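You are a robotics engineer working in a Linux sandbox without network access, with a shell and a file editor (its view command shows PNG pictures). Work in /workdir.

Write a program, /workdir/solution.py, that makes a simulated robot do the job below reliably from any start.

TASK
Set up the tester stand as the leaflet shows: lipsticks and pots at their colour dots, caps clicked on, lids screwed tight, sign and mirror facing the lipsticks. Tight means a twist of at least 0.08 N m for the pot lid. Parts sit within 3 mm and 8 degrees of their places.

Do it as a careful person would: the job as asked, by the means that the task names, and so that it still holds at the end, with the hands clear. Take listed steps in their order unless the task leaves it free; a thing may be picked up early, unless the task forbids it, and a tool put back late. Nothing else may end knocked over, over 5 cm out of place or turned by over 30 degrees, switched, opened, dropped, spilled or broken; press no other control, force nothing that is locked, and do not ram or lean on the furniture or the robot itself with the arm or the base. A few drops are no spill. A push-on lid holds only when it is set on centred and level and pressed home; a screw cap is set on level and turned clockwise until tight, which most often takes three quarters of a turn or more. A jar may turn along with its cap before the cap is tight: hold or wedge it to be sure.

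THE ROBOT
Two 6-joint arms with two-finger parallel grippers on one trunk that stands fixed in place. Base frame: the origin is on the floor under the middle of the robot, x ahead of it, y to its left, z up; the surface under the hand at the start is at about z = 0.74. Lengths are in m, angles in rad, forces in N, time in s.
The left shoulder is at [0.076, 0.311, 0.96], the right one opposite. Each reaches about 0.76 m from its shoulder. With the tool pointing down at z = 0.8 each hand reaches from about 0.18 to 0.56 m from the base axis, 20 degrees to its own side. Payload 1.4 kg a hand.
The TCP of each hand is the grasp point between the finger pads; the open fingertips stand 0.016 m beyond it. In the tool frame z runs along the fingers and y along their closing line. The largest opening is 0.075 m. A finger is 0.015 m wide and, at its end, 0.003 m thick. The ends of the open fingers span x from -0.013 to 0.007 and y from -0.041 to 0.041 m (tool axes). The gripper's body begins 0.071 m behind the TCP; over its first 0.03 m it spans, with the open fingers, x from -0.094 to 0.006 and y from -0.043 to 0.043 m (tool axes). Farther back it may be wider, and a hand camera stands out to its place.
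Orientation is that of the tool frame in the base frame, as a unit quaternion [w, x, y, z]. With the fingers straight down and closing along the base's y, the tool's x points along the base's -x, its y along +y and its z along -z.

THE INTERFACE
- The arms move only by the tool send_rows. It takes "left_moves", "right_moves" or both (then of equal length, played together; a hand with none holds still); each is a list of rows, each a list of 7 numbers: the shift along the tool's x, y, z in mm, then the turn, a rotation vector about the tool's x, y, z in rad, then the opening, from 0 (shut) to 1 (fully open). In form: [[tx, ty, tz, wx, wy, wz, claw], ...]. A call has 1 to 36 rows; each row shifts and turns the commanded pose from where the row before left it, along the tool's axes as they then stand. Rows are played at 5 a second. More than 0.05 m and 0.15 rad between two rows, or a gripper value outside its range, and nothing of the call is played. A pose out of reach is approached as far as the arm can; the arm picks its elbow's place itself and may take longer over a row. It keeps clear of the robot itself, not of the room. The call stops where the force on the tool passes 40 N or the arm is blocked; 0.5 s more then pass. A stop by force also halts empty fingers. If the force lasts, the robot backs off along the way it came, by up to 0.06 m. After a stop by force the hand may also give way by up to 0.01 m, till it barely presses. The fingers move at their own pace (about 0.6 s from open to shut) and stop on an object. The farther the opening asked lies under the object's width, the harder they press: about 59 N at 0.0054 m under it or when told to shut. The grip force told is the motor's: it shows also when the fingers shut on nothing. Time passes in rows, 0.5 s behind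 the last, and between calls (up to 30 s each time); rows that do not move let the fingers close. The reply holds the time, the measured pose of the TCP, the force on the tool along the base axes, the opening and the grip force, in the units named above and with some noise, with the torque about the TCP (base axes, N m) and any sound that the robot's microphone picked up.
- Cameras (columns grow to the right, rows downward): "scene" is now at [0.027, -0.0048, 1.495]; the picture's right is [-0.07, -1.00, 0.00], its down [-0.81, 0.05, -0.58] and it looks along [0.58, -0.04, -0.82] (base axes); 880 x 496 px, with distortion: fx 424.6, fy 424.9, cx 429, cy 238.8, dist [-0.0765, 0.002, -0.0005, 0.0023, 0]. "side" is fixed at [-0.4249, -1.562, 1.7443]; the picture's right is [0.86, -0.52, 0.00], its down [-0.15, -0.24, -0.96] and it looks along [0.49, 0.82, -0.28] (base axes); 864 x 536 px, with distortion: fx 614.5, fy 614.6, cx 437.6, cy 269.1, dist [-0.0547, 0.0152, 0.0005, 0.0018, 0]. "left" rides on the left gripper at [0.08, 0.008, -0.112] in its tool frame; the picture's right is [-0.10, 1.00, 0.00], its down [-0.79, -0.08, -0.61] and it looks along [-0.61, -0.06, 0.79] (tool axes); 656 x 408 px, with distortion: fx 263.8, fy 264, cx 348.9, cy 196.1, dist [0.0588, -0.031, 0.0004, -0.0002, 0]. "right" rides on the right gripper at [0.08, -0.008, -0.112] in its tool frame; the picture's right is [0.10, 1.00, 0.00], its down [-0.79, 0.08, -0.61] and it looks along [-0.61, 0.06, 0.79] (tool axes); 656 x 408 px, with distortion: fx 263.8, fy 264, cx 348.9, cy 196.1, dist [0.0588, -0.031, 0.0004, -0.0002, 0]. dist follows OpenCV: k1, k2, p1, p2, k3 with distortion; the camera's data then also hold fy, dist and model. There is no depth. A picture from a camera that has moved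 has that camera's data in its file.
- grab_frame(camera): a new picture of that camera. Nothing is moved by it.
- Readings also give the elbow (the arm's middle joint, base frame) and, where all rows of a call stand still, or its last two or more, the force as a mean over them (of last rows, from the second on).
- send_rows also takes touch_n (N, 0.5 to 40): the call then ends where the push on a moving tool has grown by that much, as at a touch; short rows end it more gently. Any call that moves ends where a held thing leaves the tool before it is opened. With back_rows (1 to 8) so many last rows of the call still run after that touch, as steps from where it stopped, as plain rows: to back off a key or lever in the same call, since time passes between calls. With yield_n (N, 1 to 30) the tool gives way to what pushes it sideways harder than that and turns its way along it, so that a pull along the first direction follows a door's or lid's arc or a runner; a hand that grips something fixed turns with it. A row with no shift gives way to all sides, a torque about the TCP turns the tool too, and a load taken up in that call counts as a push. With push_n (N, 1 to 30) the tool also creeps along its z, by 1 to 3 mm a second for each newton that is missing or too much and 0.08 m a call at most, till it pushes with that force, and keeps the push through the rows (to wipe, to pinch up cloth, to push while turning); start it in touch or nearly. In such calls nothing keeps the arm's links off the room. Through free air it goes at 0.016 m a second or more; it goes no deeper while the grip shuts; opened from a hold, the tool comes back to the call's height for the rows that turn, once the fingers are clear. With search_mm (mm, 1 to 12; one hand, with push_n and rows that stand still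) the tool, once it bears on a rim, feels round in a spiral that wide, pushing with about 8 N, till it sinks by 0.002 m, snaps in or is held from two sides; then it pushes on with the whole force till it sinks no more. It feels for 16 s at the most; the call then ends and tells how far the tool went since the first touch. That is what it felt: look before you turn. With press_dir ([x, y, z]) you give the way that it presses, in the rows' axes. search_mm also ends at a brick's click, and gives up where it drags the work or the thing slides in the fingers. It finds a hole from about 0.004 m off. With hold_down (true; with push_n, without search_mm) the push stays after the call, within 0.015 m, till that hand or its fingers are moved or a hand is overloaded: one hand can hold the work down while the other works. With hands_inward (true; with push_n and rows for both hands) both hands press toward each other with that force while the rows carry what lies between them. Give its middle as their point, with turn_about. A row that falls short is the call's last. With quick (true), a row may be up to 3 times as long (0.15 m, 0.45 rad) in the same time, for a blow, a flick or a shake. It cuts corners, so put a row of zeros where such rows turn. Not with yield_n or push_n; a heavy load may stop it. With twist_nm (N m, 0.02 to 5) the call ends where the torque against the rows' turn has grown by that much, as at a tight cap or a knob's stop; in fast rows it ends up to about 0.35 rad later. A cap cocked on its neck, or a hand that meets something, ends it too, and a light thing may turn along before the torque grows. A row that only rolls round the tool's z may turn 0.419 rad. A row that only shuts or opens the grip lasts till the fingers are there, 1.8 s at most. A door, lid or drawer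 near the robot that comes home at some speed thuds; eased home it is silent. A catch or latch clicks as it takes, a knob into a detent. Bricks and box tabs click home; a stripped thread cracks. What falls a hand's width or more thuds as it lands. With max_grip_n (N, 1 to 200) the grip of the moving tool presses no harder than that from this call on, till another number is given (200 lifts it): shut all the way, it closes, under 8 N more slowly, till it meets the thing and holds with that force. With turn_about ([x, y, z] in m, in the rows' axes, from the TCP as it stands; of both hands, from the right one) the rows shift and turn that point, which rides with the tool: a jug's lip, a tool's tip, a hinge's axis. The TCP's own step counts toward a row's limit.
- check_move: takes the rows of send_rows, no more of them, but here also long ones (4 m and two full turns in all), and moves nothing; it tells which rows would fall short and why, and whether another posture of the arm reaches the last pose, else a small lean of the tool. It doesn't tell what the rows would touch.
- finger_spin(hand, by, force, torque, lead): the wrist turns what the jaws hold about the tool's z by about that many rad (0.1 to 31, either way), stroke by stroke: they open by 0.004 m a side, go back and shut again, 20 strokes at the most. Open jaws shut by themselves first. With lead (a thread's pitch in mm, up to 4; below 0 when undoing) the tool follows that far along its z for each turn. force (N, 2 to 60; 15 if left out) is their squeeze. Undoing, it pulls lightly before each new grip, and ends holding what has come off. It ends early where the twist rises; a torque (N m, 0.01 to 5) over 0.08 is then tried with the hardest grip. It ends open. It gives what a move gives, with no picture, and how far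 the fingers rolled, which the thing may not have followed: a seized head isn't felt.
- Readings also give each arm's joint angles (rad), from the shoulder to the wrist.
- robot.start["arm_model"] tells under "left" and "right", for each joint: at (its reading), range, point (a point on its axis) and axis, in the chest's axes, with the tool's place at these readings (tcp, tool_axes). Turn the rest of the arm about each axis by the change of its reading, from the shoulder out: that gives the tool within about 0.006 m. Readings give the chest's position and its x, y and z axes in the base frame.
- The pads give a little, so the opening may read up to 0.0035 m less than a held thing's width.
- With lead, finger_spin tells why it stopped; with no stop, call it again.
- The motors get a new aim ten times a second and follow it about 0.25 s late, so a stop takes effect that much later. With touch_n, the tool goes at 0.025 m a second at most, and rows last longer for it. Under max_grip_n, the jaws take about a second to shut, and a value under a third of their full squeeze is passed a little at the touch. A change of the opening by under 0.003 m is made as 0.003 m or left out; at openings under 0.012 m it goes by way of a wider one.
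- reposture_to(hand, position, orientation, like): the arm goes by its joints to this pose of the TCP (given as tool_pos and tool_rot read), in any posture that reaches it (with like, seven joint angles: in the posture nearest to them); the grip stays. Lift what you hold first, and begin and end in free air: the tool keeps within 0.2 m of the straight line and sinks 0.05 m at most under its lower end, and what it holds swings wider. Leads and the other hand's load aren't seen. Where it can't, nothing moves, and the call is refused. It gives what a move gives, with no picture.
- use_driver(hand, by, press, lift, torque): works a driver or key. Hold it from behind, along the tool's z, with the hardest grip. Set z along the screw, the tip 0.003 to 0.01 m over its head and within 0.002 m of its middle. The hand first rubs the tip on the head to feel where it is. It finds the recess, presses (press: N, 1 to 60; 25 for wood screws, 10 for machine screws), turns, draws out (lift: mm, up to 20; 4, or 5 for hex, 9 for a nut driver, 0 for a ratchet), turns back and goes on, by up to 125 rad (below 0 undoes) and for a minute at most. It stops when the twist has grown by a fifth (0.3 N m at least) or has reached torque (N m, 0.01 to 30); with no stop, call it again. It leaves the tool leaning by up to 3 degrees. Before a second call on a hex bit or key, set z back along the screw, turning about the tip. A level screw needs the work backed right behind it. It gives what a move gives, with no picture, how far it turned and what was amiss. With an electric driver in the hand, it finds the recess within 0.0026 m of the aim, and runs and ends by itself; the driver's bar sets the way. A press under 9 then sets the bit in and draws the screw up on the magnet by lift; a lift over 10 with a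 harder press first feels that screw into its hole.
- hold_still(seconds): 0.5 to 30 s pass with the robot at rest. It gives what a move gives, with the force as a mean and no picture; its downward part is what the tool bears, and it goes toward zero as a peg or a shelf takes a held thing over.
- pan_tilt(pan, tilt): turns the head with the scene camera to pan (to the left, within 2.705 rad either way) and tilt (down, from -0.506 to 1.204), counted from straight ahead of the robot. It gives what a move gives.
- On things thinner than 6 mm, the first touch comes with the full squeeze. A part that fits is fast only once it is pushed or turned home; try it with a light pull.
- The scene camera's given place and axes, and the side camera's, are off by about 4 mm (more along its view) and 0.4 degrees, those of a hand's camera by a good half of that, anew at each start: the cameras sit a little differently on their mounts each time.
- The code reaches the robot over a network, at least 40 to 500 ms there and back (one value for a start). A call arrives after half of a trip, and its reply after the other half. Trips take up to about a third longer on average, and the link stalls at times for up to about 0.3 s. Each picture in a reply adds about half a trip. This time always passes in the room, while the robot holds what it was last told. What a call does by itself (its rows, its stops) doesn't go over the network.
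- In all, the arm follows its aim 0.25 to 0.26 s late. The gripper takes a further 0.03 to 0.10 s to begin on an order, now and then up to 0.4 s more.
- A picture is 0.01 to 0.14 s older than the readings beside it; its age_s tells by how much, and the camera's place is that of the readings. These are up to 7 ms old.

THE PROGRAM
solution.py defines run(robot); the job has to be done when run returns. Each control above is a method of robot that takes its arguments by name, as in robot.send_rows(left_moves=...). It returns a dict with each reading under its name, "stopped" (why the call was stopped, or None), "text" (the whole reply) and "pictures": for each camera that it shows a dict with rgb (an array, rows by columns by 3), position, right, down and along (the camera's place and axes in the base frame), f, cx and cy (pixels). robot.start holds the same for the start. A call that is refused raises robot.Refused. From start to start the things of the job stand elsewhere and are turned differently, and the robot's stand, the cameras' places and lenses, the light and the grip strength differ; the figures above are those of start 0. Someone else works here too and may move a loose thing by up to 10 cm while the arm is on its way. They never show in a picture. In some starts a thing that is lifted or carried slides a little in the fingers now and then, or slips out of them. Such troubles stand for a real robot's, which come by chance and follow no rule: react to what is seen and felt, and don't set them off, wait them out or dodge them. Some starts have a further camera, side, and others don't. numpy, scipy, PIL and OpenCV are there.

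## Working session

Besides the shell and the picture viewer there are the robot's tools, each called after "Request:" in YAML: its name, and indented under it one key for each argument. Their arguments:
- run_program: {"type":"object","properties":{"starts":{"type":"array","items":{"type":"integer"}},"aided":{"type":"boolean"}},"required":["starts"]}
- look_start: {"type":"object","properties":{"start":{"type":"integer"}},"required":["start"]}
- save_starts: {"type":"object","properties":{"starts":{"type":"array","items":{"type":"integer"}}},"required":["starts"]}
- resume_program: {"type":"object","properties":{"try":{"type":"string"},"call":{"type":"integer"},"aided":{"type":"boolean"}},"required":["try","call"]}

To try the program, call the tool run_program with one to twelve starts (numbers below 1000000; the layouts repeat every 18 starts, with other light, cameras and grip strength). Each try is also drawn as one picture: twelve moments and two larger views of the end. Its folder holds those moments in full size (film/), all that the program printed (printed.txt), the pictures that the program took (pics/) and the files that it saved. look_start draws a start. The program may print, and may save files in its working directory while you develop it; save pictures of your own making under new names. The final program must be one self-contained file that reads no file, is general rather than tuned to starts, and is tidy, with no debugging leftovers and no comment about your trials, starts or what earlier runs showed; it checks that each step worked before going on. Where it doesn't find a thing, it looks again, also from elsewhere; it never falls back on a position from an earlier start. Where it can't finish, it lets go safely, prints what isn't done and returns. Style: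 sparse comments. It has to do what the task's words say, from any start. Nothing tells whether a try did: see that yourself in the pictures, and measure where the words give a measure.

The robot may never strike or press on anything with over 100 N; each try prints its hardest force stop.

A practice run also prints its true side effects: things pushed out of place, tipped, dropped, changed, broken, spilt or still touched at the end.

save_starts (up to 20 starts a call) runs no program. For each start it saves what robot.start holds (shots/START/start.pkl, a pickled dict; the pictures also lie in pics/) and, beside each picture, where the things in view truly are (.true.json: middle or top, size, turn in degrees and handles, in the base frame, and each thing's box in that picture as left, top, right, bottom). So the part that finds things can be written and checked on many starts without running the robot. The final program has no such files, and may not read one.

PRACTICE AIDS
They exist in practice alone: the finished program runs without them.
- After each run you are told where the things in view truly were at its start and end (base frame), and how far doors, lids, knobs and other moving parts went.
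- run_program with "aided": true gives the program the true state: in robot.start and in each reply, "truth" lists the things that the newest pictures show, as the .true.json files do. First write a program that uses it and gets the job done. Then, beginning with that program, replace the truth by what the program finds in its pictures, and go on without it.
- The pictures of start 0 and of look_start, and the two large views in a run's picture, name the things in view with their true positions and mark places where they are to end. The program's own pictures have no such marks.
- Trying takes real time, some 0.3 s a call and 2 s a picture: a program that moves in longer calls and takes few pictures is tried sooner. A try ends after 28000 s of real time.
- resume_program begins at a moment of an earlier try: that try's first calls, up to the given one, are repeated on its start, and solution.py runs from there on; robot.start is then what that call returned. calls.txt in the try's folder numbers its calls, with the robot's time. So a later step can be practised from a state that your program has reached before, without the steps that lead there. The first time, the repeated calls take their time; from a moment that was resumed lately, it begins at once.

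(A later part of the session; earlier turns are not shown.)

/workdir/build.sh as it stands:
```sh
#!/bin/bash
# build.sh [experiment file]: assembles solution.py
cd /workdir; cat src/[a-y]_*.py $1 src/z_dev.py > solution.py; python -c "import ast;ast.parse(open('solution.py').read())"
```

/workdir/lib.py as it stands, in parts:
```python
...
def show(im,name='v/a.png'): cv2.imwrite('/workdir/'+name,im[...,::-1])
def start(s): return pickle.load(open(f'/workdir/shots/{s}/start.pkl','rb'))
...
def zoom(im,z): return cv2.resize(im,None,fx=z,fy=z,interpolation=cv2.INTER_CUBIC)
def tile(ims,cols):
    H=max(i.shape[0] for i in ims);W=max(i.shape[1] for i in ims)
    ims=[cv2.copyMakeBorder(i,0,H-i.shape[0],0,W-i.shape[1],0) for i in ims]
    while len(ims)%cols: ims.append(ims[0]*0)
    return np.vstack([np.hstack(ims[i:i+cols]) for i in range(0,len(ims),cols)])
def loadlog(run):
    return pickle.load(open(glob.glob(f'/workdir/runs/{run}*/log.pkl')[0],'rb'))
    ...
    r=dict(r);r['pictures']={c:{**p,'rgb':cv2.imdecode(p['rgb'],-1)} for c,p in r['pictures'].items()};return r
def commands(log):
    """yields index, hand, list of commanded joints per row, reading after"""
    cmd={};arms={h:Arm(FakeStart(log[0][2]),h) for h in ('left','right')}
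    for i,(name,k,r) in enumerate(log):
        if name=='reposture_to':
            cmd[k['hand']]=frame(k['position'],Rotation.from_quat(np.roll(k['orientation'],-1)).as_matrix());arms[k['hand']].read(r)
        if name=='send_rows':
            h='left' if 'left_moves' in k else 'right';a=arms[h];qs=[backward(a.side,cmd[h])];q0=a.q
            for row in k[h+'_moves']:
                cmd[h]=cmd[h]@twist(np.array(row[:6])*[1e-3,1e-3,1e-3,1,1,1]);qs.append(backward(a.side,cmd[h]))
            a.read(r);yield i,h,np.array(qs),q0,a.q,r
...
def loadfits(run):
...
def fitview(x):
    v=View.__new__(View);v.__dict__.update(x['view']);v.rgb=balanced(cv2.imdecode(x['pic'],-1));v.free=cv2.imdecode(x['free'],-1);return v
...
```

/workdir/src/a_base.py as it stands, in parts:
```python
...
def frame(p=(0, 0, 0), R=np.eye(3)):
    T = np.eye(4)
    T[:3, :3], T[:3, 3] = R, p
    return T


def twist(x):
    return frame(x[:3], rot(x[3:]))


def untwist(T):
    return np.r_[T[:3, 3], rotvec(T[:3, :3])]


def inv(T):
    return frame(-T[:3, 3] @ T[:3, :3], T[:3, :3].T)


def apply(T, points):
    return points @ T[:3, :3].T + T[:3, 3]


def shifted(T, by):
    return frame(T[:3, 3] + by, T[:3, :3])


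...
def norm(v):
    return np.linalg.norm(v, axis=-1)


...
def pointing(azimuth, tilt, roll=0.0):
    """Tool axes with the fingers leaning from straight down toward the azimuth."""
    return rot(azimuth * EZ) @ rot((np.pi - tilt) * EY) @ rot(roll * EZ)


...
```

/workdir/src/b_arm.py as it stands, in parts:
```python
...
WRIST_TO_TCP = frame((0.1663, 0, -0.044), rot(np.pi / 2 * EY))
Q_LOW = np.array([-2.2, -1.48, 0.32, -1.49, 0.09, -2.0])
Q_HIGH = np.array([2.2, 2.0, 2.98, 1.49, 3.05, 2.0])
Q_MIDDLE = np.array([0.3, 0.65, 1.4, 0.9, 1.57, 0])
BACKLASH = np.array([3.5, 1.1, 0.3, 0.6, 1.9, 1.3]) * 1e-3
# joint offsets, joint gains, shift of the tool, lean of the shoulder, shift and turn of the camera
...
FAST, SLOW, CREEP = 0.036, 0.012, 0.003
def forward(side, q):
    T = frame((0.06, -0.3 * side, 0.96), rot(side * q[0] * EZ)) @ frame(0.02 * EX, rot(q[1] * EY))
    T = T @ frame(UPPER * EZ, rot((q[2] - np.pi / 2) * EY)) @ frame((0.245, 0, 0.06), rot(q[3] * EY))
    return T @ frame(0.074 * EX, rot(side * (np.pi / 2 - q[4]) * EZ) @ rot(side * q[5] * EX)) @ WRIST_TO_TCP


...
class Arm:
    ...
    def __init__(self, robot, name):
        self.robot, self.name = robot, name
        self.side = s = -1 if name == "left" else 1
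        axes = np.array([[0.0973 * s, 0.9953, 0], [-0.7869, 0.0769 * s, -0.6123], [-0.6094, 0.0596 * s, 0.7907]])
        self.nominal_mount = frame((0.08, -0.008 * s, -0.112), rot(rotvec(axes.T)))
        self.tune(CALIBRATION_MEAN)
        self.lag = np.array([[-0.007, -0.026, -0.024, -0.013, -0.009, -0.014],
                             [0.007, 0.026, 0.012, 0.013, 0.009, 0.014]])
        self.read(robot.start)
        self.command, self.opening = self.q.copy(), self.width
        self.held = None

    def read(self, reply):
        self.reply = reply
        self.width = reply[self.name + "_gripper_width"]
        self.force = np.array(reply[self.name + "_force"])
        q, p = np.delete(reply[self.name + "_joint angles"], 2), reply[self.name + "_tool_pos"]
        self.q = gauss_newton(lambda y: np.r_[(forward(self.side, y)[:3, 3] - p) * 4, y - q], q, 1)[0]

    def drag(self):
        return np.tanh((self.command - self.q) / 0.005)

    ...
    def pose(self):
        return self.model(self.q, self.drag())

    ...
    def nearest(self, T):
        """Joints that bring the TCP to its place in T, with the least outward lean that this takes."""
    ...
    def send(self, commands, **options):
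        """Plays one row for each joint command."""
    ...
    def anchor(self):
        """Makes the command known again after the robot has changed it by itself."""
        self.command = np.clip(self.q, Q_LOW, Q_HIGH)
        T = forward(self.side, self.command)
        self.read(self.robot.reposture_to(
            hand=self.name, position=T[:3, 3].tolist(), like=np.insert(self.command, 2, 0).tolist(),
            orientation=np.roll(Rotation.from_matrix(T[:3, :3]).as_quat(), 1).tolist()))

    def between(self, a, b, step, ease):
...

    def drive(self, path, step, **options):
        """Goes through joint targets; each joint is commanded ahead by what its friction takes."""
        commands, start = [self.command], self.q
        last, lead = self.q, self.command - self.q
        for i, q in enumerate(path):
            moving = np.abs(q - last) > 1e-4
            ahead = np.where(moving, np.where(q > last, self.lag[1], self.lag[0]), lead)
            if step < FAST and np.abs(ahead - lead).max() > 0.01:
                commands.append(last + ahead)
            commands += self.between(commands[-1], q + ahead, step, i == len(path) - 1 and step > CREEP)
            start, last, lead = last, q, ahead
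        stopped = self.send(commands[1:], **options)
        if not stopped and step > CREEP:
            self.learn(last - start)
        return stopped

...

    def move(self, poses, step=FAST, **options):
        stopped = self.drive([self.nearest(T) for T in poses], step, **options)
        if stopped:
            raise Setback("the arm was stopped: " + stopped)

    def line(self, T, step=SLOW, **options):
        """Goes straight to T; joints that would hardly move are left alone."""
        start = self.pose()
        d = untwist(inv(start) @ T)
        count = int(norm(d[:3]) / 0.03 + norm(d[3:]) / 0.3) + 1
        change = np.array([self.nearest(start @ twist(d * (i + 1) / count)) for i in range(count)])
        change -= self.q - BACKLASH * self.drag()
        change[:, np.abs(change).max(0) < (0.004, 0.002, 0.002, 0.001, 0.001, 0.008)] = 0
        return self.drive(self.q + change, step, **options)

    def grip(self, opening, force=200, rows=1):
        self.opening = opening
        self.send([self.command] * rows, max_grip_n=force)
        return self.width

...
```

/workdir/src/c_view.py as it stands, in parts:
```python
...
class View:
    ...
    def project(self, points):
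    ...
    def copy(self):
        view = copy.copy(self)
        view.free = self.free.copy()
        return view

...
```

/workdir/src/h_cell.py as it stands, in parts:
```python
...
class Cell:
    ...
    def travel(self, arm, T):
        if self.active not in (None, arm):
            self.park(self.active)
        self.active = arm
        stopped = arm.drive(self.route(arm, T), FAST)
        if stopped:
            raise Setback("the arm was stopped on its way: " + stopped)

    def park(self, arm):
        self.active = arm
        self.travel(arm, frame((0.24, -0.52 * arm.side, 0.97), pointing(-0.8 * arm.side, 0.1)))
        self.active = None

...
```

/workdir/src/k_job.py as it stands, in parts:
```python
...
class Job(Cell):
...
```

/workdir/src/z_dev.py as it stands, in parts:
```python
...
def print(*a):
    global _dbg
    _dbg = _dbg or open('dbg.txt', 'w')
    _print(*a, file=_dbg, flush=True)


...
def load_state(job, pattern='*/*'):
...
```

View /workdir/v/a.png

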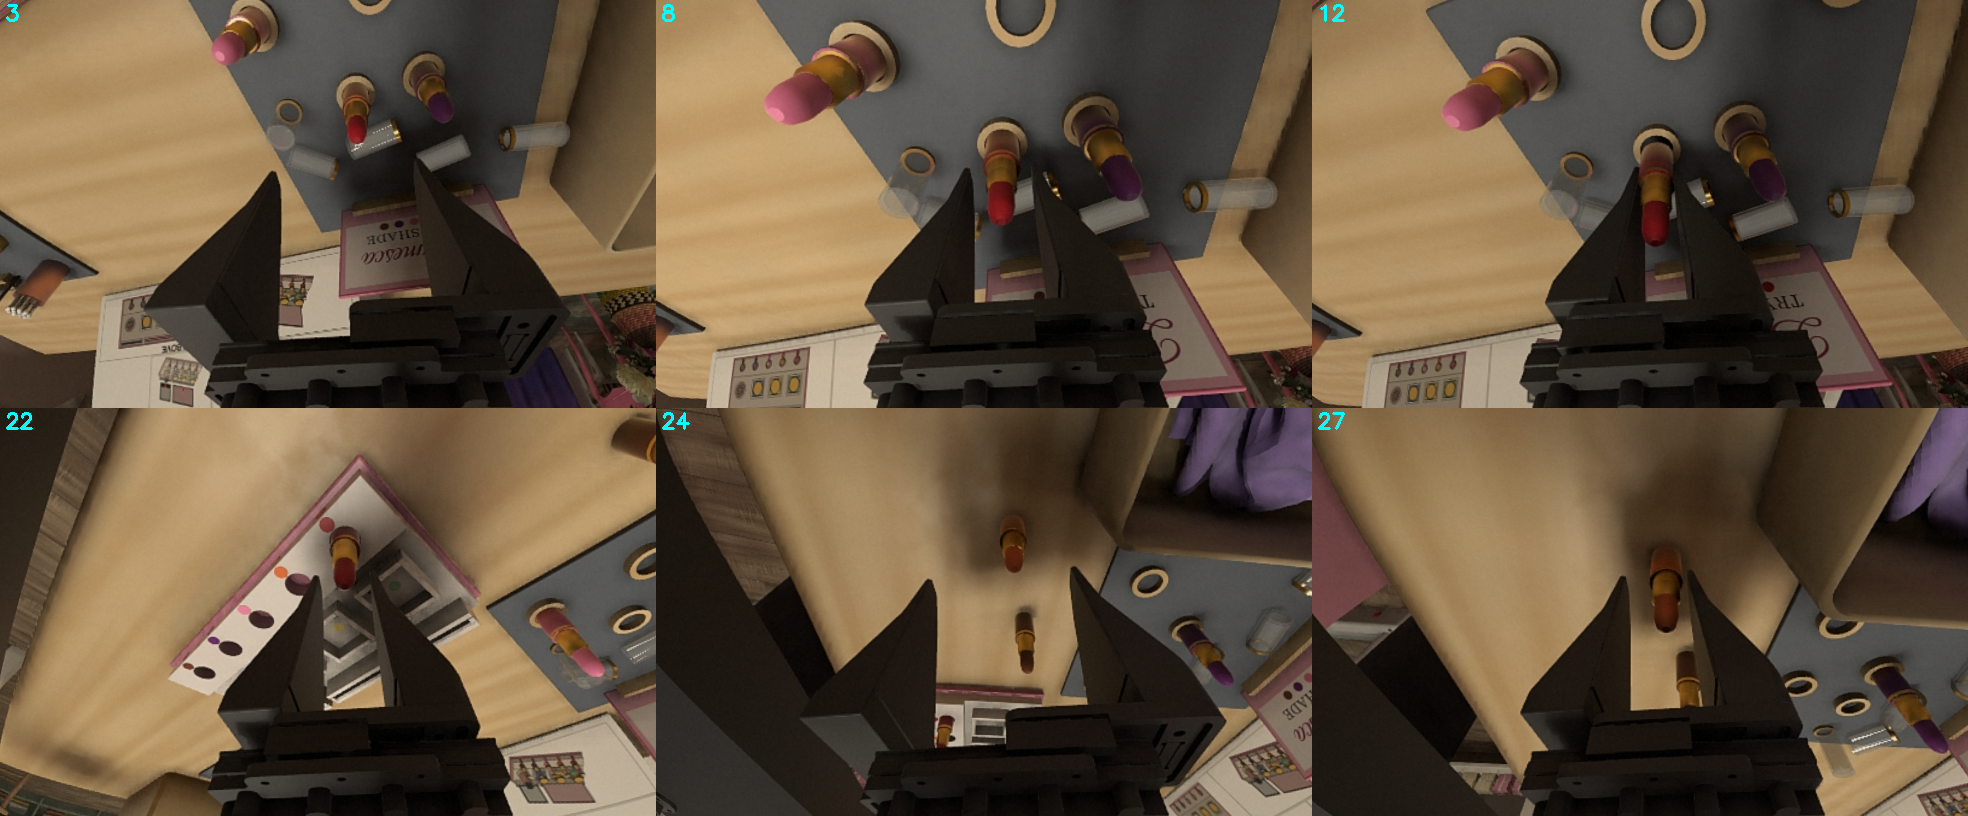

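```bash
cd /workdir; python - <<'E'
p='lib.py';s=open(p).read()
s=s.replace("def commands(log):","def commands(log,state=None):").replace("""    for i,(name,k,r) in enumerate(log):
        if name=='reposture_to':
            cmd[k""","""    if state: cmd={h:forward(arms[h].side,v['command']) for h,v in pickle.load(open(state,'rb'))['arms'].items()}
    for i,(name,k,r) in enumerate(log):
        if name=='reposture_to':
            cmd[k""")
s+='''
def stateof(run):
    l=open(glob.glob(f'/workdir/runs/{run}*/dbg.txt')[0]).readline().split()
    return l[1] if l[0]=='LOADED' else None
'''
open(p,'w').write(s)
E
cat > t.py <<'E'
from lib import *
for run,lo,hi in (('015',2,13),('012',78,82)):
  log=loadlog(run)
  for i,h,qs,q0,q1,r in commands(log,stateof(run)):
    if lo<=i<=hi:
        print(i,'cmd',qs[-1].round(3),'lag',((qs[-1]-q1)*1e3).round(0),'dxyz',((forward(-1,qs[-1])-forward(-1,q1))[:3,3]*1e3).round(1),r[h+'_force'],r[h+'_wrist_torque'])
        if i in (5,7,9): print(qs.round(3))
E
python t.py; python - <<'E'
import pickle
st=pickle.load(open('/workdir/shots/0/start.pkl','rb'));print(st['arm_model']['left'])
E
```

```text
2 cmd [0.292 1.238 0.422 1.38  1.601 0.085] lag [ -4.  37. -30.   8.  13.  13.] dxyz [  1.1   3.5 -10.8] [0.1, 0.0, 1.1] [-0.02, 0.06, -0.05]
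4 cmd [0.287 1.303 0.441 1.37  1.6   0.082] lag [  1.   6.  26. -30.  12.  16.] dxyz [ 0.8  0.7 -9.6] [0.3, -0.1, 1.1] [-0.02, 0.07, -0.06]
5 cmd [0.287 1.332 0.492 1.307 1.6   0.082] lag [ -0.  25.  -7. -25.  12.  14.] dxyz [  3.5   0.6 -11.5] [-8.4, 2.2, 0.6] [-0.04, 0.05, -0.05]
[[0.287 1.303 0.441 1.37  1.6   0.082]
 [0.287 1.33  0.436 1.372 1.6   0.082]
 [0.287 1.331 0.464 1.34  1.6   0.082]
 [0.287 1.331 0.484 1.317 1.6   0.082]
 [0.287 1.332 0.492 1.307 1.6   0.082]]
7 cmd [0.287 1.366 0.441 1.281 1.602 0.082] lag [ -1.  43. -34.  -2.  14.  12.] dxyz [  1.4   2.1 -13.3] [-2.2, 0.7, 1.5] [-0.03, 0.07, -0.03]
[[0.287 1.332 0.492 1.307 1.6   0.082]
 [0.287 1.335 0.466 1.306 1.6   0.082]
 [0.287 1.357 0.448 1.289 1.602 0.082]
 [0.287 1.366 0.441 1.281 1.602 0.082]]
9 cmd [0.287 1.386 0.417 1.332 1.605 0.082] lag [ -1.  61. -63.  49.  12.  12.] dxyz [ -7.1   4.4 -13.6] [-2.2, 1.2, 1.2] [-0.06, -0.03, -0.07]
[[0.287 1.366 0.441 1.281 1.602 0.082]
 [0.287 1.36  0.441 1.296 1.602 0.082]
 [0.287 1.378 0.425 1.322 1.604 0.082]
 [0.287 1.386 0.417 1.332 1.605 0.082]]
10 cmd [0.287 1.386 0.417 1.332 1.605 0.082] lag [ -1.  41. -45.  31.  11.  12.] dxyz [-3.6  2.9 -8.6] [7.4, -3.2, 4.2] [-0.03, 0.04, -0.07]
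11 cmd [0.287 1.407 0.308 1.412 1.605 0.082] lag [ -1.  56. -90.  52.  11.  12.] dxyz [-1.5  2.2 -5.2] [-4.7, 0.9, 0.5] [-0.07, -0.03, -0.05]
13 cmd [0.844 0.606 1.762 0.748 1.569 0.129] lag [ -1.  23.   3. -11. -11.  15.] dxyz [-3.  -0.  -8.4] [0.3, 1.5, 0.6] [0.06, 0.02, -0.03]
78 cmd [0.292 1.248 0.411 1.464 1.572 0.085] lag [-3.  7. 15.  8. -6. 15.] dxyz [-5.5  1.4 -5.9] [-4.8, 1.9, -0.4] [0.0, -0.01, -0.04]
80 cmd [0.289 1.206 0.612 1.232 1.61  0.085] lag [-2. 37. -8. -7. 11. 15.] dxyz [ -0.8   2.7 -16.1] [-2.6, 1.2, 2.2] [-0.04, 0.07, -0.05]
81 cmd [0.279 1.226 0.687 1.143 1.583 0.085] lag [ -6.  44. -12.  -5. -12.  15.] dxyz [ -3.    1.3 -18.3] [-0.4, 0.3, 0.7] [0.09, 0.05, -0.07]
{'at': [-0.60406, 0.09704, 0.0, 1.80275, 1.2596, 1.58755, -0.58765], 'range': [[-2.58309, 3.01942], [-1.53589, 2.05949], [0.0, 0.0], [0.03491, 3.05433], [-1.53589, 1.53589], [0.03491, 3.10669], [-2.05949, 2.05949]], 'point': [[0.06, 0.3, -0.0409], [0.0765, 0.3113, 0.0], [0.0765, 0.3113, 0.0], [0.0975, 0.3259, 0.2628], [0.3043, 0.4686, 0.2404], [0.3357, 0.4903, 0.1657], [0.3024, 0.468, 0.1311]], 'axis': [[0.0, 0.0, -1.0], [-0.568, 0.8231, 0.0], [0.0, 0.0, 0.0], [-0.568, 0.8231, 0.0], [-0.568, 0.8231, 0.0], [0.8229, 0.5679, -0.0177], [0.0241, -0.0037, 0.9997]], 'slides': [False, False, False, False, False, False, False], 'tcp': [0.2552, 0.4677, 0.0012], 'tool_axes': [[-0.9996, -0.0163, 0.024], [-0.0162, 0.9999, 0.0041], [-0.0241, 0.0037, -0.9997]]}
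```

```bash
cd /workdir; cat > t.py <<'E'
from lib import *
run=sys.argv[1];log=loadlog(run)
for i,h,qs,q0,q1,r in commands(log,stateof(run)):
    if h==sys.argv[2]: print(i,len(qs)-1,'J3',qs[:,2].min().round(2),'moved',((q1-q0)*1e3).round(0),'lag',((qs[-1]-q1)*1e3).round(0),r[h+'_force'],r[h+'_gripper_width'],log[i][1].get('max_grip_n',''))
E
python t.py 011_start0 left
```

```text
2 11 J3 1.7 moved [-269.   37.  -89.  -52.   -8.  509.] lag [ -7.  16. -19. -14. -15.  19.] [-3.1, -4.1, -2.2] 0.075 
7 12 J3 1.7 moved [1028.   90.  100.   54.  -35.  229.] lag [ 10.  17.  16.  13. -14.  23.] [-0.5, 0.7, 1.7] 0.075 
9 14 J3 0.91 moved [ 544.  595. -890. -299.    8. -145.] lag [  9.  23. -17. -24.  17. -17.] [-6.6, 7.0, -1.8] 0.075 
11 14 J3 0.54 moved [ 135.  229. -366.  100.   50. -930.] lag [  8.  30. -21.  14.  18. -19.] [-2.8, 4.4, -0.6] 0.075 
13 24 J3 0.54 moved [-158. -382.  717. -279.  171. 2012.] lag [ -6. -32.   9. -14.  14.  26.] [6.2, -5.8, -0.3] 0.075 
15 9 J3 0.67 moved [ -98.  346. -607.  203. -474. -446.] lag [ -8.  20.  -2.   6. -24. -17.] [-9.2, 5.2, -1.7] 0.075 
17 14 J3 0.67 moved [ 135. -588.  988. -562.  305. -985.] lag [  6. -31.  17. -24.  17. -19.] [5.6, -5.1, 0.4] 0.075 
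19 11 J3 1.67 moved [-302. -183.  205.  583.  -21.  313.] lag [ -9. -22.  14.  12. -18.  18.] [4.5, -2.1, 0.6] 0.075 
21 8 J3 1.14 moved [-185.  475. -697.  230.   10. -398.] lag [ -9.  31. -28.  17.  12. -21.] [-5.9, 0.5, -1.4] 0.075 
23 8 J3 0.9 moved [ 198.  133. -244.   27.   23.  729.] lag [  6.  28. -23.  17.  12.  21.] [-7.8, 5.3, -1.5] 0.075 
25 9 J3 0.56 moved [-110.  182. -323.  -42. -127. -703.] lag [ -6.  38. -38.   8. -16. -14.] [-10.1, 2.4, -2.0] 0.075 
27 14 J3 0.56 moved [-175. -110.  241.  -85.  218.  824.] lag [ -9. -38.  11. -14.  14.  21.] [10.4, -1.4, 1.6] 0.075 
29 17 J3 0.85 moved [-1014.  -805.   875.    53.  -107.  -540.] lag [ -2. -27.  24.   8. -16. -14.] [3.7, 2.7, 1.8] 0.075 
67 26 J3 0.96 moved [1754.  898. -717.  -77.  -38.  913.] lag [ -2.  17.  27. -22.   3.  20.] [0.6, -0.5, 1.5] 0.046 
69 2 J3 1.02 moved [ -4.  -0.  43. -37.  19.   4.] lag [ -8.  18.  11. -23.  16.  16.] [-0.2, -2.0, 2.5] 0.046 
71 5 J3 1.05 moved [ -1.  24.  28. -52.   4.   1.] lag [ -7.  29.  11. -26.  15.  15.] [0.9, -1.9, 5.7] 0.046 
73 1 J3 1.08 moved [ -0.  -1.   2. -12.  -4.   0.] lag [ -7.  30.   9. -14.  18.  15.] [0.5, -2.1, 5.6] 0.0264 200
74 5 J3 1.01 moved [-1. -4. -5. 10.  2. -0.] lag [ -5. -48. -50.  46.  16.  15.] [-2.7, 2.4, -9.5] 0.0264 
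75 13 J3 1.0 moved [-35. -53. 105. -64.  -9.   7.] lag [-16. -62.  -6.  31.  -9.  -3.] [7.6, -10.2, -6.5] 0.0264 
76 1 J3 1.16 moved [ 1.  2.  1. -6.  0.  2.] lag [ -7. -16.  -7.  11.  -8.  -5.] [3.4, -7.2, -1.3] 0.0264 
77 1 J3 1.16 moved [ 0. -1. -0.  5. -8.  2.] lag [ -8. -16.  -7.   6.  -0.  -7.] [0.0, 0.7, -0.8] 0.0462 200
78 7 J3 1.08 moved [ -2. -49. -71. 112.  -0.  -2.] lag [ -6. -35. -24.  17.  -0.  -5.] [-0.7, 0.8, -2.4] 0.0462 
79 25 J3 1.08 moved [-1714.  -821.   622.   113.    41.  -927.] lag [ -5. -23.  16.  14.   9. -12.] [3.3, 2.9, 1.5] 0.0462 
81 26 J3 1.18 moved [1791.  489. -504.  -73.  -38.   86.] lag [ 12.  33. -34.  -9.  -4.  20.] [-3.8, 4.8, -2.0] 0.0462 
83 14 J3 1.07 moved [ 151.  137. -103.  -38.   21. -876.] lag [  6.  37. -41.  -9.  15. -20.] [-3.9, 6.8, -2.1] 0.0462 
85 29 J3 1.07 moved [-164. -643.  950. -517.  190. 2023.] lag [ -9. -20.  16. -23.  15.  20.] [2.4, -3.7, 1.6] 0.0462 
87 24 J3 1.69 moved [-1770.    37.  -354.   626.  -171. -1231.] lag [ -7.  21. -17.  13. -18. -15.] [-2.3, -3.7, -2.3] 0.0462 
```

```bash
cd /workdir; cat > t.py <<'E'
from lib import *
log=loadlog('011_start0')
for i in range(85,len(log)):
    r=log[i][2]
    if 'clock' in r: print(i,r['left_tool_pos'],r['left_joint angles'],r['left_force'],'|',r['right_tool_pos'],r['right_joint angles'])
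for run in ('012','013','015'):
  r=loadlog(run)[0][2];print(run,r['left_tool_pos'],r['left_joint angles'],r['left_force'],'|',r['right_tool_pos'],r['right_joint angles'])
E
python t.py; ls runs/011_start0; grep -n "^9[0-5] " runs/011_start0/calls.txt
```

```text
85 [0.2846, 0.01, 0.9063] [0.901, 0.094, 0.0, 2.065, 0.553, 1.78, 1.114] [2.4, -3.7, 1.6] | [0.2471, -0.5089, 0.9764] [-0.829, 0.15, 0.0, 1.67, 1.269, 1.583, -0.023]
87 [0.24, 0.5305, 0.9706] [-0.869, 0.131, 0.0, 1.71, 1.178, 1.609, -0.117] [-2.3, -3.7, -2.3] | [0.247, -0.5091, 0.9764] [-0.831, 0.15, 0.0, 1.669, 1.269, 1.583, -0.023]
88 [0.2405, 0.5305, 0.9711] [-0.869, 0.136, 0.0, 1.702, 1.185, 1.607, -0.117] [-2.7, -4.4, -2.0] | [0.3185, -0.0773, 0.927] [0.698, 0.337, 0.0, 1.627, 1.061, 1.543, -0.007]
90 [0.2406, 0.5309, 0.9713] [-0.869, 0.138, 0.0, 1.702, 1.187, 1.607, -0.117] [-2.3, -2.8, -1.0] | [0.3227, -0.1216, 0.8977] [0.48, 0.213, 0.0, 1.918, 0.888, 1.546, 0.836]
92 [0.2405, 0.5315, 0.9714] [-0.871, 0.138, 0.0, 1.698, 1.187, 1.607, -0.119] [-2.2, -3.4, -1.7] | [0.3231, -0.0636, 0.8966] [0.74, 0.122, 0.0, 2.049, 0.627, 1.351, -1.152]
94 [0.2406, 0.5318, 0.9716] [-0.871, 0.138, 0.0, 1.698, 1.187, 1.606, -0.119] [-2.6, -3.1, -1.1] | [0.4902, -0.426, 0.8455] [-0.199, 0.941, 0.0, 0.997, 1.264, 1.574, -1.038]
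012 [0.2405, 0.5317, 0.9714] [-0.871, 0.138, 0.0, 1.698, 1.187, 1.607, -0.119] [-1.5, -2.5, -1.8] | [0.323, -0.0638, 0.8962] [0.74, 0.12, 0.0, 2.051, 0.625, 1.351, -1.154]
013 [0.2407, 0.5317, 0.9714] [-0.871, 0.138, 0.0, 1.698, 1.187, 1.607, -0.119] [-2.3, -2.8, -2.0] | [0.3229, -0.0637, 0.8961] [0.74, 0.12, 0.0, 2.051, 0.625, 1.351, -1.154]
015 [0.2407, 0.5317, 0.9714] [-0.871, 0.138, 0.0, 1.698, 1.187, 1.607, -0.119] [-2.3, -2.8, -2.0] | [0.3229, -0.0637, 0.8961] [0.74, 0.12, 0.0, 2.051, 0.625, 1.351, -1.154]
calls.txt
dbg.txt
film
film.png
log.pkl
pics
printed.txt
ready.state
solution.py
90:90 184.7 s send_rows
91:91 184.8 s grab_frame
92:92 191.2 s send_rows
93:93 191.2 s grab_frame
94:94 195.7 s send_rows
95:95 195.8 s grab_frame
```

```bash
cd /workdir; cat > exp/e8.py <<'E'
def both(arm,tag):
    c=arm.command.copy();L=[]
    for s in (1,-1):
        d=s*np.array([.05,.08,-.08,.06,.05,.05])
        arm.send([c+(-d)*.5,c-d,c-d]+[c-d+d*t for t in np.linspace(0,1,6)]);L.append((arm.command-arm.q)*1e3)
    print(tag,'mid',((L[0]+L[1])/2).round(0),'half',((L[0]-L[1])/2).round(0),'xyz',((forward(arm.side,c)-forward(arm.side,c-(L[0]+L[1])/2e3))[:3,3]*1e3).round(1),'q',c.round(2))
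def run(robot):
    job = Job(robot)
    load_state(job)
    arm=job.arms['left']
    job.travel(arm,frame((.3,.05,.9),pointing(-.8,0)))
    both(arm,'before');arm.anchor();both(arm,'after')
    for r,t in ((.45,0),(.5,0),(.53,.1),(.56,.2),(.6,.35),(.64,.5)):
        job.travel(arm,frame((r,.3,.9),pointing(0,t)))
        both(arm,r)
    job.travel(arm,frame((.3,.05,.9),pointing(-.8,0)))
    both(arm,'back')
    job.park(arm);job.travel(job.arms['right'],frame((.3,-.05,.9),pointing(.8,0)));both(job.arms['right'],'right')
    job.travel(arm,frame((.3,.05,.9),pointing(-.8,0)))
    both(arm,'idle');arm.anchor();both(arm,'after')
    job.travel(arm,frame((.52,.3,.87),pointing(0,0)))
    for k in range(8):
        d=np.random.uniform(-1,1,3)*(.004,.004,.012)
        T=frame(np.array((.52,.3,.86))+d,pointing(0,0));arm.line(T)
        q=arm.q;print('line',(untwist(inv(T)@arm.pose())*1e3).round(1),((arm.command-arm.q)*1e3).round(0),arm.q[2].round(2),arm.force,end=' ') if 0 else print('line',(untwist(inv(T)@arm.pose())*1e3).round(1),((arm.command-arm.q)*1e3).round(0),arm.q[2].round(2),arm.force)
        arm.send([arm.command]*2);print('    still',((arm.q-q)*1e3).round(0),arm.force)
E
./build.sh exp/e8.py
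```

```text
(no output)
```

Request:
resume_program:
  try: "011_start0"
  call: 93

```text
start 0: the program ran to its end; ended at 324 s after 56 calls; force stops 0; side effects: none; picture: runs/016_start0/film.png
truly, at the start (base frame, m): tester stand middle [0.519, -0.083, 0.76], turned -86.0 degrees; tester lipstick middle [0.53, 0.165, 0.78], turned -90.0 degrees; tester lipstick middle [0.346, 0.301, 0.774], turned 80.0 degrees; tester lipstick middle [0.47, 0.115, 0.78], turned -90.0 degrees; tester lipstick middle [0.53, 0.215, 0.78], turned -90.0 degrees; tester lipstick middle [0.369, 0.204, 0.774], turned 170.0 degrees; cream pot middle [0.491, -0.428, 0.764], turned 50.0 degrees; cream pot middle [0.461, -0.271, 0.764], turned 135.0 degrees; cream pot middle [0.475, -0.37, 0.764], turned -90.0 degrees; swab cup middle [0.65, -0.292, 0.78], turned -179.0 degrees; tester sign middle [0.655, 0.19, 0.796], turned -90.0 degrees; tester mirror middle [0.655, -0.415, 0.796], turned -90.0 degrees; lipstick cap middle [0.602, 0.295, 0.756], turned 79.0 degrees; lipstick cap middle [0.6, 0.223, 0.756], turned 100.0 degrees; lipstick cap middle [0.568, 0.17, 0.756], turned -78.0 degrees; lipstick cap middle [0.576, 0.113, 0.756], turned -125.0 degrees
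truly, at the end (base frame, m): tester stand middle [0.339, -0.055, 0.76], turned -89.0 degrees; tester lipstick middle [0.53, 0.165, 0.78], turned -90.0 degrees; tester lipstick middle [0.346, 0.301, 0.774], turned 80.0 degrees; tester lipstick middle [0.47, 0.115, 0.78], turned -90.0 degrees; tester lipstick middle [0.53, 0.215, 0.78], turned -90.0 degrees; tester lipstick middle [0.369, 0.204, 0.774], turned 170.0 degrees; cream pot middle [0.491, -0.428, 0.764], turned 50.0 degrees; cream pot middle [0.461, -0.271, 0.764], turned 135.0 degrees; cream pot middle [0.475, -0.37, 0.764], turned -90.0 degrees; swab cup middle [0.65, -0.292, 0.78], turned -179.0 degrees; tester sign middle [0.655, 0.19, 0.796], turned -90.0 degrees; tester mirror middle [0.655, -0.415, 0.796], turned -90.0 degrees; lipstick cap middle [0.602, 0.295, 0.756], turned 79.0 degrees; lipstick cap middle [0.6, 0.223, 0.756], turned 100.0 degrees; lipstick cap middle [0.568, 0.17, 0.756], turned -78.0 degrees; lipstick cap middle [0.576, 0.113, 0.756], turned -125.0 degrees
```

```bash
cd /workdir; cat runs/016_start0/dbg.txt
```

```text
LOADED /workdir/runs/011_start0/ready.state 0.020986057814182613
before mid [ -2.   2. -12.   5.  -4.  -0.] half [  8.  28. -20.  17.  18.  20.] xyz [ 1.6 -1.7  2.2] q [ 0.82  0.5   1.5   1.07  1.57 -0.01]
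after mid [-0. -2. -7.  1.  0. -2.] half [  9.  29. -22.  18.  19.  19.] xyz [ 1.6 -1.5  2.2] q [0.83 0.53 1.5  1.09 1.59 0.01]
0.45 mid [-1. -8.  1. -3. -2. -2.] half [  5.  35. -22.  18.  17.  17.] xyz [0.8 0.3 2.7] q [ 0.    0.68  1.24  1.21  1.58 -0.05]
0.5 mid [ 2. -3. -8.  5. -1.  2.] half [  5.  30. -15.  16.  17.  16.] xyz [ 0.9 -1.   3.1] q [ 0.    0.94  0.78  1.41  1.58 -0.05]
0.53 mid [ 1. -9.  2. -5. -1.  1.] half [ 7. 27. -7. 17. 19. 19.] xyz [ 1.2 -0.7  3.7] q [ 0.01  0.95  0.67  1.33  1.57 -0.02]
0.56 mid [-2. -3. -6.  2. -1. -0.] half [  9.  31. -15.  18.  19.  20.] xyz [0.9 0.6 3.1] q [ 0.    1.04  0.57  1.28  1.58 -0.05]
0.6 mid [ 1. -3. -5.  5. -0.  4.] half [  6.  46. -31.  30.  19.  15.] xyz [-0.1 -0.9  3.2] q [ 0.    1.04  0.52  1.15  1.58 -0.05]
0.64 mid [ -1.   3. -20.   8.  -1.   0.] half [  7.  58. -56.  45.  19.  20.] xyz [1.8 0.3 4.6] q [ 0.01  1.11  0.54  0.99  1.58 -0.02]
back mid [  1.   2. -10.   4.  -1.   3.] half [  6.  24. -20.  19.  20.  16.] xyz [ 0.9 -1.9  1.6] q [ 0.82  0.45  1.56  1.11  1.57 -0.04]
right mid [-2. -8.  1.  1.  0. -2.] half [  9.  24. -18.  18.  16.  13.] xyz [ 0.4 -0.6  2.6] q [0.79 0.55 1.43 1.18 1.55 0.  ]
idle mid [  1.   1. -10.   4.  -1.   1.] half [  5.  26. -20.  19.  18.  15.] xyz [ 0.7 -1.7  1.8] q [ 0.82  0.5   1.51  1.07  1.57 -0.02]
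after mid [ 0. -4. -5.  1.  1.  2.] half [  7.  28. -20.  17.  20.  18.] xyz [ 1.2 -1.1  2.5] q [ 0.83  0.52  1.5   1.09  1.59 -0.  ]
line [ 3.1  2.1  6.9 -2.8 15.2 -1.3] [  5. -28.  -5.  -5. -15. -11.] 0.77 [9.2 1.4 0.5]
    still [-0. -0.  0.  0. -2. -0.] [ 6.6  0.3 -0.2]
line [ -6.6   1.3  -9.3  -0.8 -41.4   1.2] [  7.  33. -28.  19. -13. -11.] 0.66 [-10.1   0.9  -1.6]
    still [ 0.  0. -0.  3. -0.  0.] [-11.   -0.4  -1.9]
line [ 4.2 -4.2  2.7  1.4 17.2  2.7] [ -5.  15.   4. -12. -11.  -9.] 0.76 [ 3.6 -0.8  1. ]
    still [-0.  0.  1. -4.  0. -0.] [ 2.3 -0.2  1.2]
line [ -7.5  -0.8  -7.9   0.2 -41.6  -5.2] [ -5.  32. -23.  21.  11.  -9.] 0.67 [-8.6 -1.1 -0.8]
    still [-0.  3. -2.  8.  0. -0.] [-8.5  0.2 -0.6]
line [ 3.8  2.9  5.2 -0.1 16.5 -4.1] [  7. -28.   1.  -6.  11. -11.] 0.83 [9.9 0.1 0.1]
    still [ 1. -0. -0. -1. -0.  0.] [9.8 0.3 0.3]
line [ -9.4  -1.8  -8.3   0.3 -44.2  -0.6] [ 6. 21. -1. 14. 11. -9.] 0.73 [-4.6  0.1  0.3]
    still [ 0. -0. -0. -0. -0.  0.] [-3.5  0.8  1. ]
line [ -5.   -0.5  -6.4   0.  -28.9   5.9] [  5.  29. -16.  18.  11.  -9.] 0.63 [-7.4  0.3 -0.5]
    still [ 0. -0.  0.  3. -0.  0.] [-7.3  0.  -1.1]
line [ 4.2  0.5  4.7 -0.2 27.5  5.5] [  5. -43.  28. -26.  11.  -9.] 0.72 [10.4 -0.1  0.8]
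    still [-0. -3.  3. -3.  0. -0.] [10.8  0.3 -0.5]
cpu 2 calls 57
```

```bash
cd /workdir; python - <<'E'
p='src/b_arm.py';s=open(p).read()
s=s.replace("Q_LOW = np.array([-2.2, -1.48, 0.32,","Q_LOW = np.array([-2.2, -1.48, 0.56,")
s=s.replace("""        self.lag = np.array([[-0.007, -0.026, -0.024, -0.013, -0.009, -0.014],
                             [0.007, 0.026, 0.012, 0.013, 0.009, 0.014]])
""","""        self.lag = LAG.copy()
""")
s=s.replace("BACKLASH = ","LAG = np.array([[-7, -30, -24, -17, -14, -14], [7, 23, 16, 17, 14, 14]]) * 1e-3\nBACKLASH = ",1)
a=s.index("    def drive(");b=s.index("    def move(")
s=s[:a]+'''    def drive(self, path, step, free=True, **options):
        """Goes through joint targets; each joint is commanded ahead by what its friction takes."""
        commands, run = [self.command], np.zeros(6)
        last, lead = self.q, self.command - self.q
        for i, q in enumerate(path):
            moving = np.abs(q - last) > 1e-4
            ahead = np.where(moving, np.where(q > last, self.lag[1], self.lag[0]), lead)
            if step < FAST and np.abs(ahead - lead).max() > 0.01:
                commands.append(last + ahead)
            commands += self.between(commands[-1], q + ahead, step, i == len(path) - 1 and step > CREEP)
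            run = np.where(run * (q - last) < 0, 0, run) + q - last
            last, lead = q, ahead
        stopped = self.send(commands[1:], **options)
        if free and step < FAST and not stopped:
            learn = np.array([run < -0.008, run > 0.008])
            self.lag += 0.7 * learn * np.clip(self.command - self.q - self.lag, -0.012, 0.012)
            self.lag = np.clip(self.lag, LAG - 0.7 * LAG[1], LAG + 0.7 * LAG[1])
        return stopped

'''+s[b:]
a=s.index("    def line(");b=s.index("    def grip(")
s=s[:a]+'''    def line(self, T, step=SLOW, run_up=None, **options):
        """Goes straight to T, or by way of T shifted by run_up; joints that would hardly move are left alone."""
        start = self.pose() if run_up is None else shifted(T, run_up)
        d = untwist(inv(start) @ T)
        count = int(norm(d[:3]) / 0.03 + norm(d[3:]) / 0.3) + 1
        path = np.array([self.nearest(start @ twist(d * i / count)) for i in range(run_up is None, count + 1)])
        path = np.where(np.ptp(path, axis=0) < 0.006, path[-1], path)
        change = path - (self.q - BACKLASH * self.drag())
        change[:, np.abs(change).max(0) < (0.002, 0.002, 0.002, 0.002, 0.002, 0.008)] = 0
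        return self.drive(self.q + change, step, **options)

'''+s[b:]
s=s.replace("self.command = np.clip(self.q, Q_LOW, Q_HIGH)","self.command = np.clip(self.q, Q_LOW - 0.2 * np.eye(6)[2], Q_HIGH)")
open(p,'w').write(s)
E
cat > t.py <<'E'
from lib import *
F=loadfits('015')
ims=[]
for x in (F[1],F[2],F[3],F[-1]):
    v=fitview(x);c=v.project(apply(x['T'],x['shape'].middle)).astype(int)
    ims.append(zoom(np.uint8(255*(v.rgb[c[1]-66:c[1]+70,c[0]-30:c[0]+30]/255)**.7),7))
show(tile(ims,4))
E
python t.py
```

```text
(no output)
```

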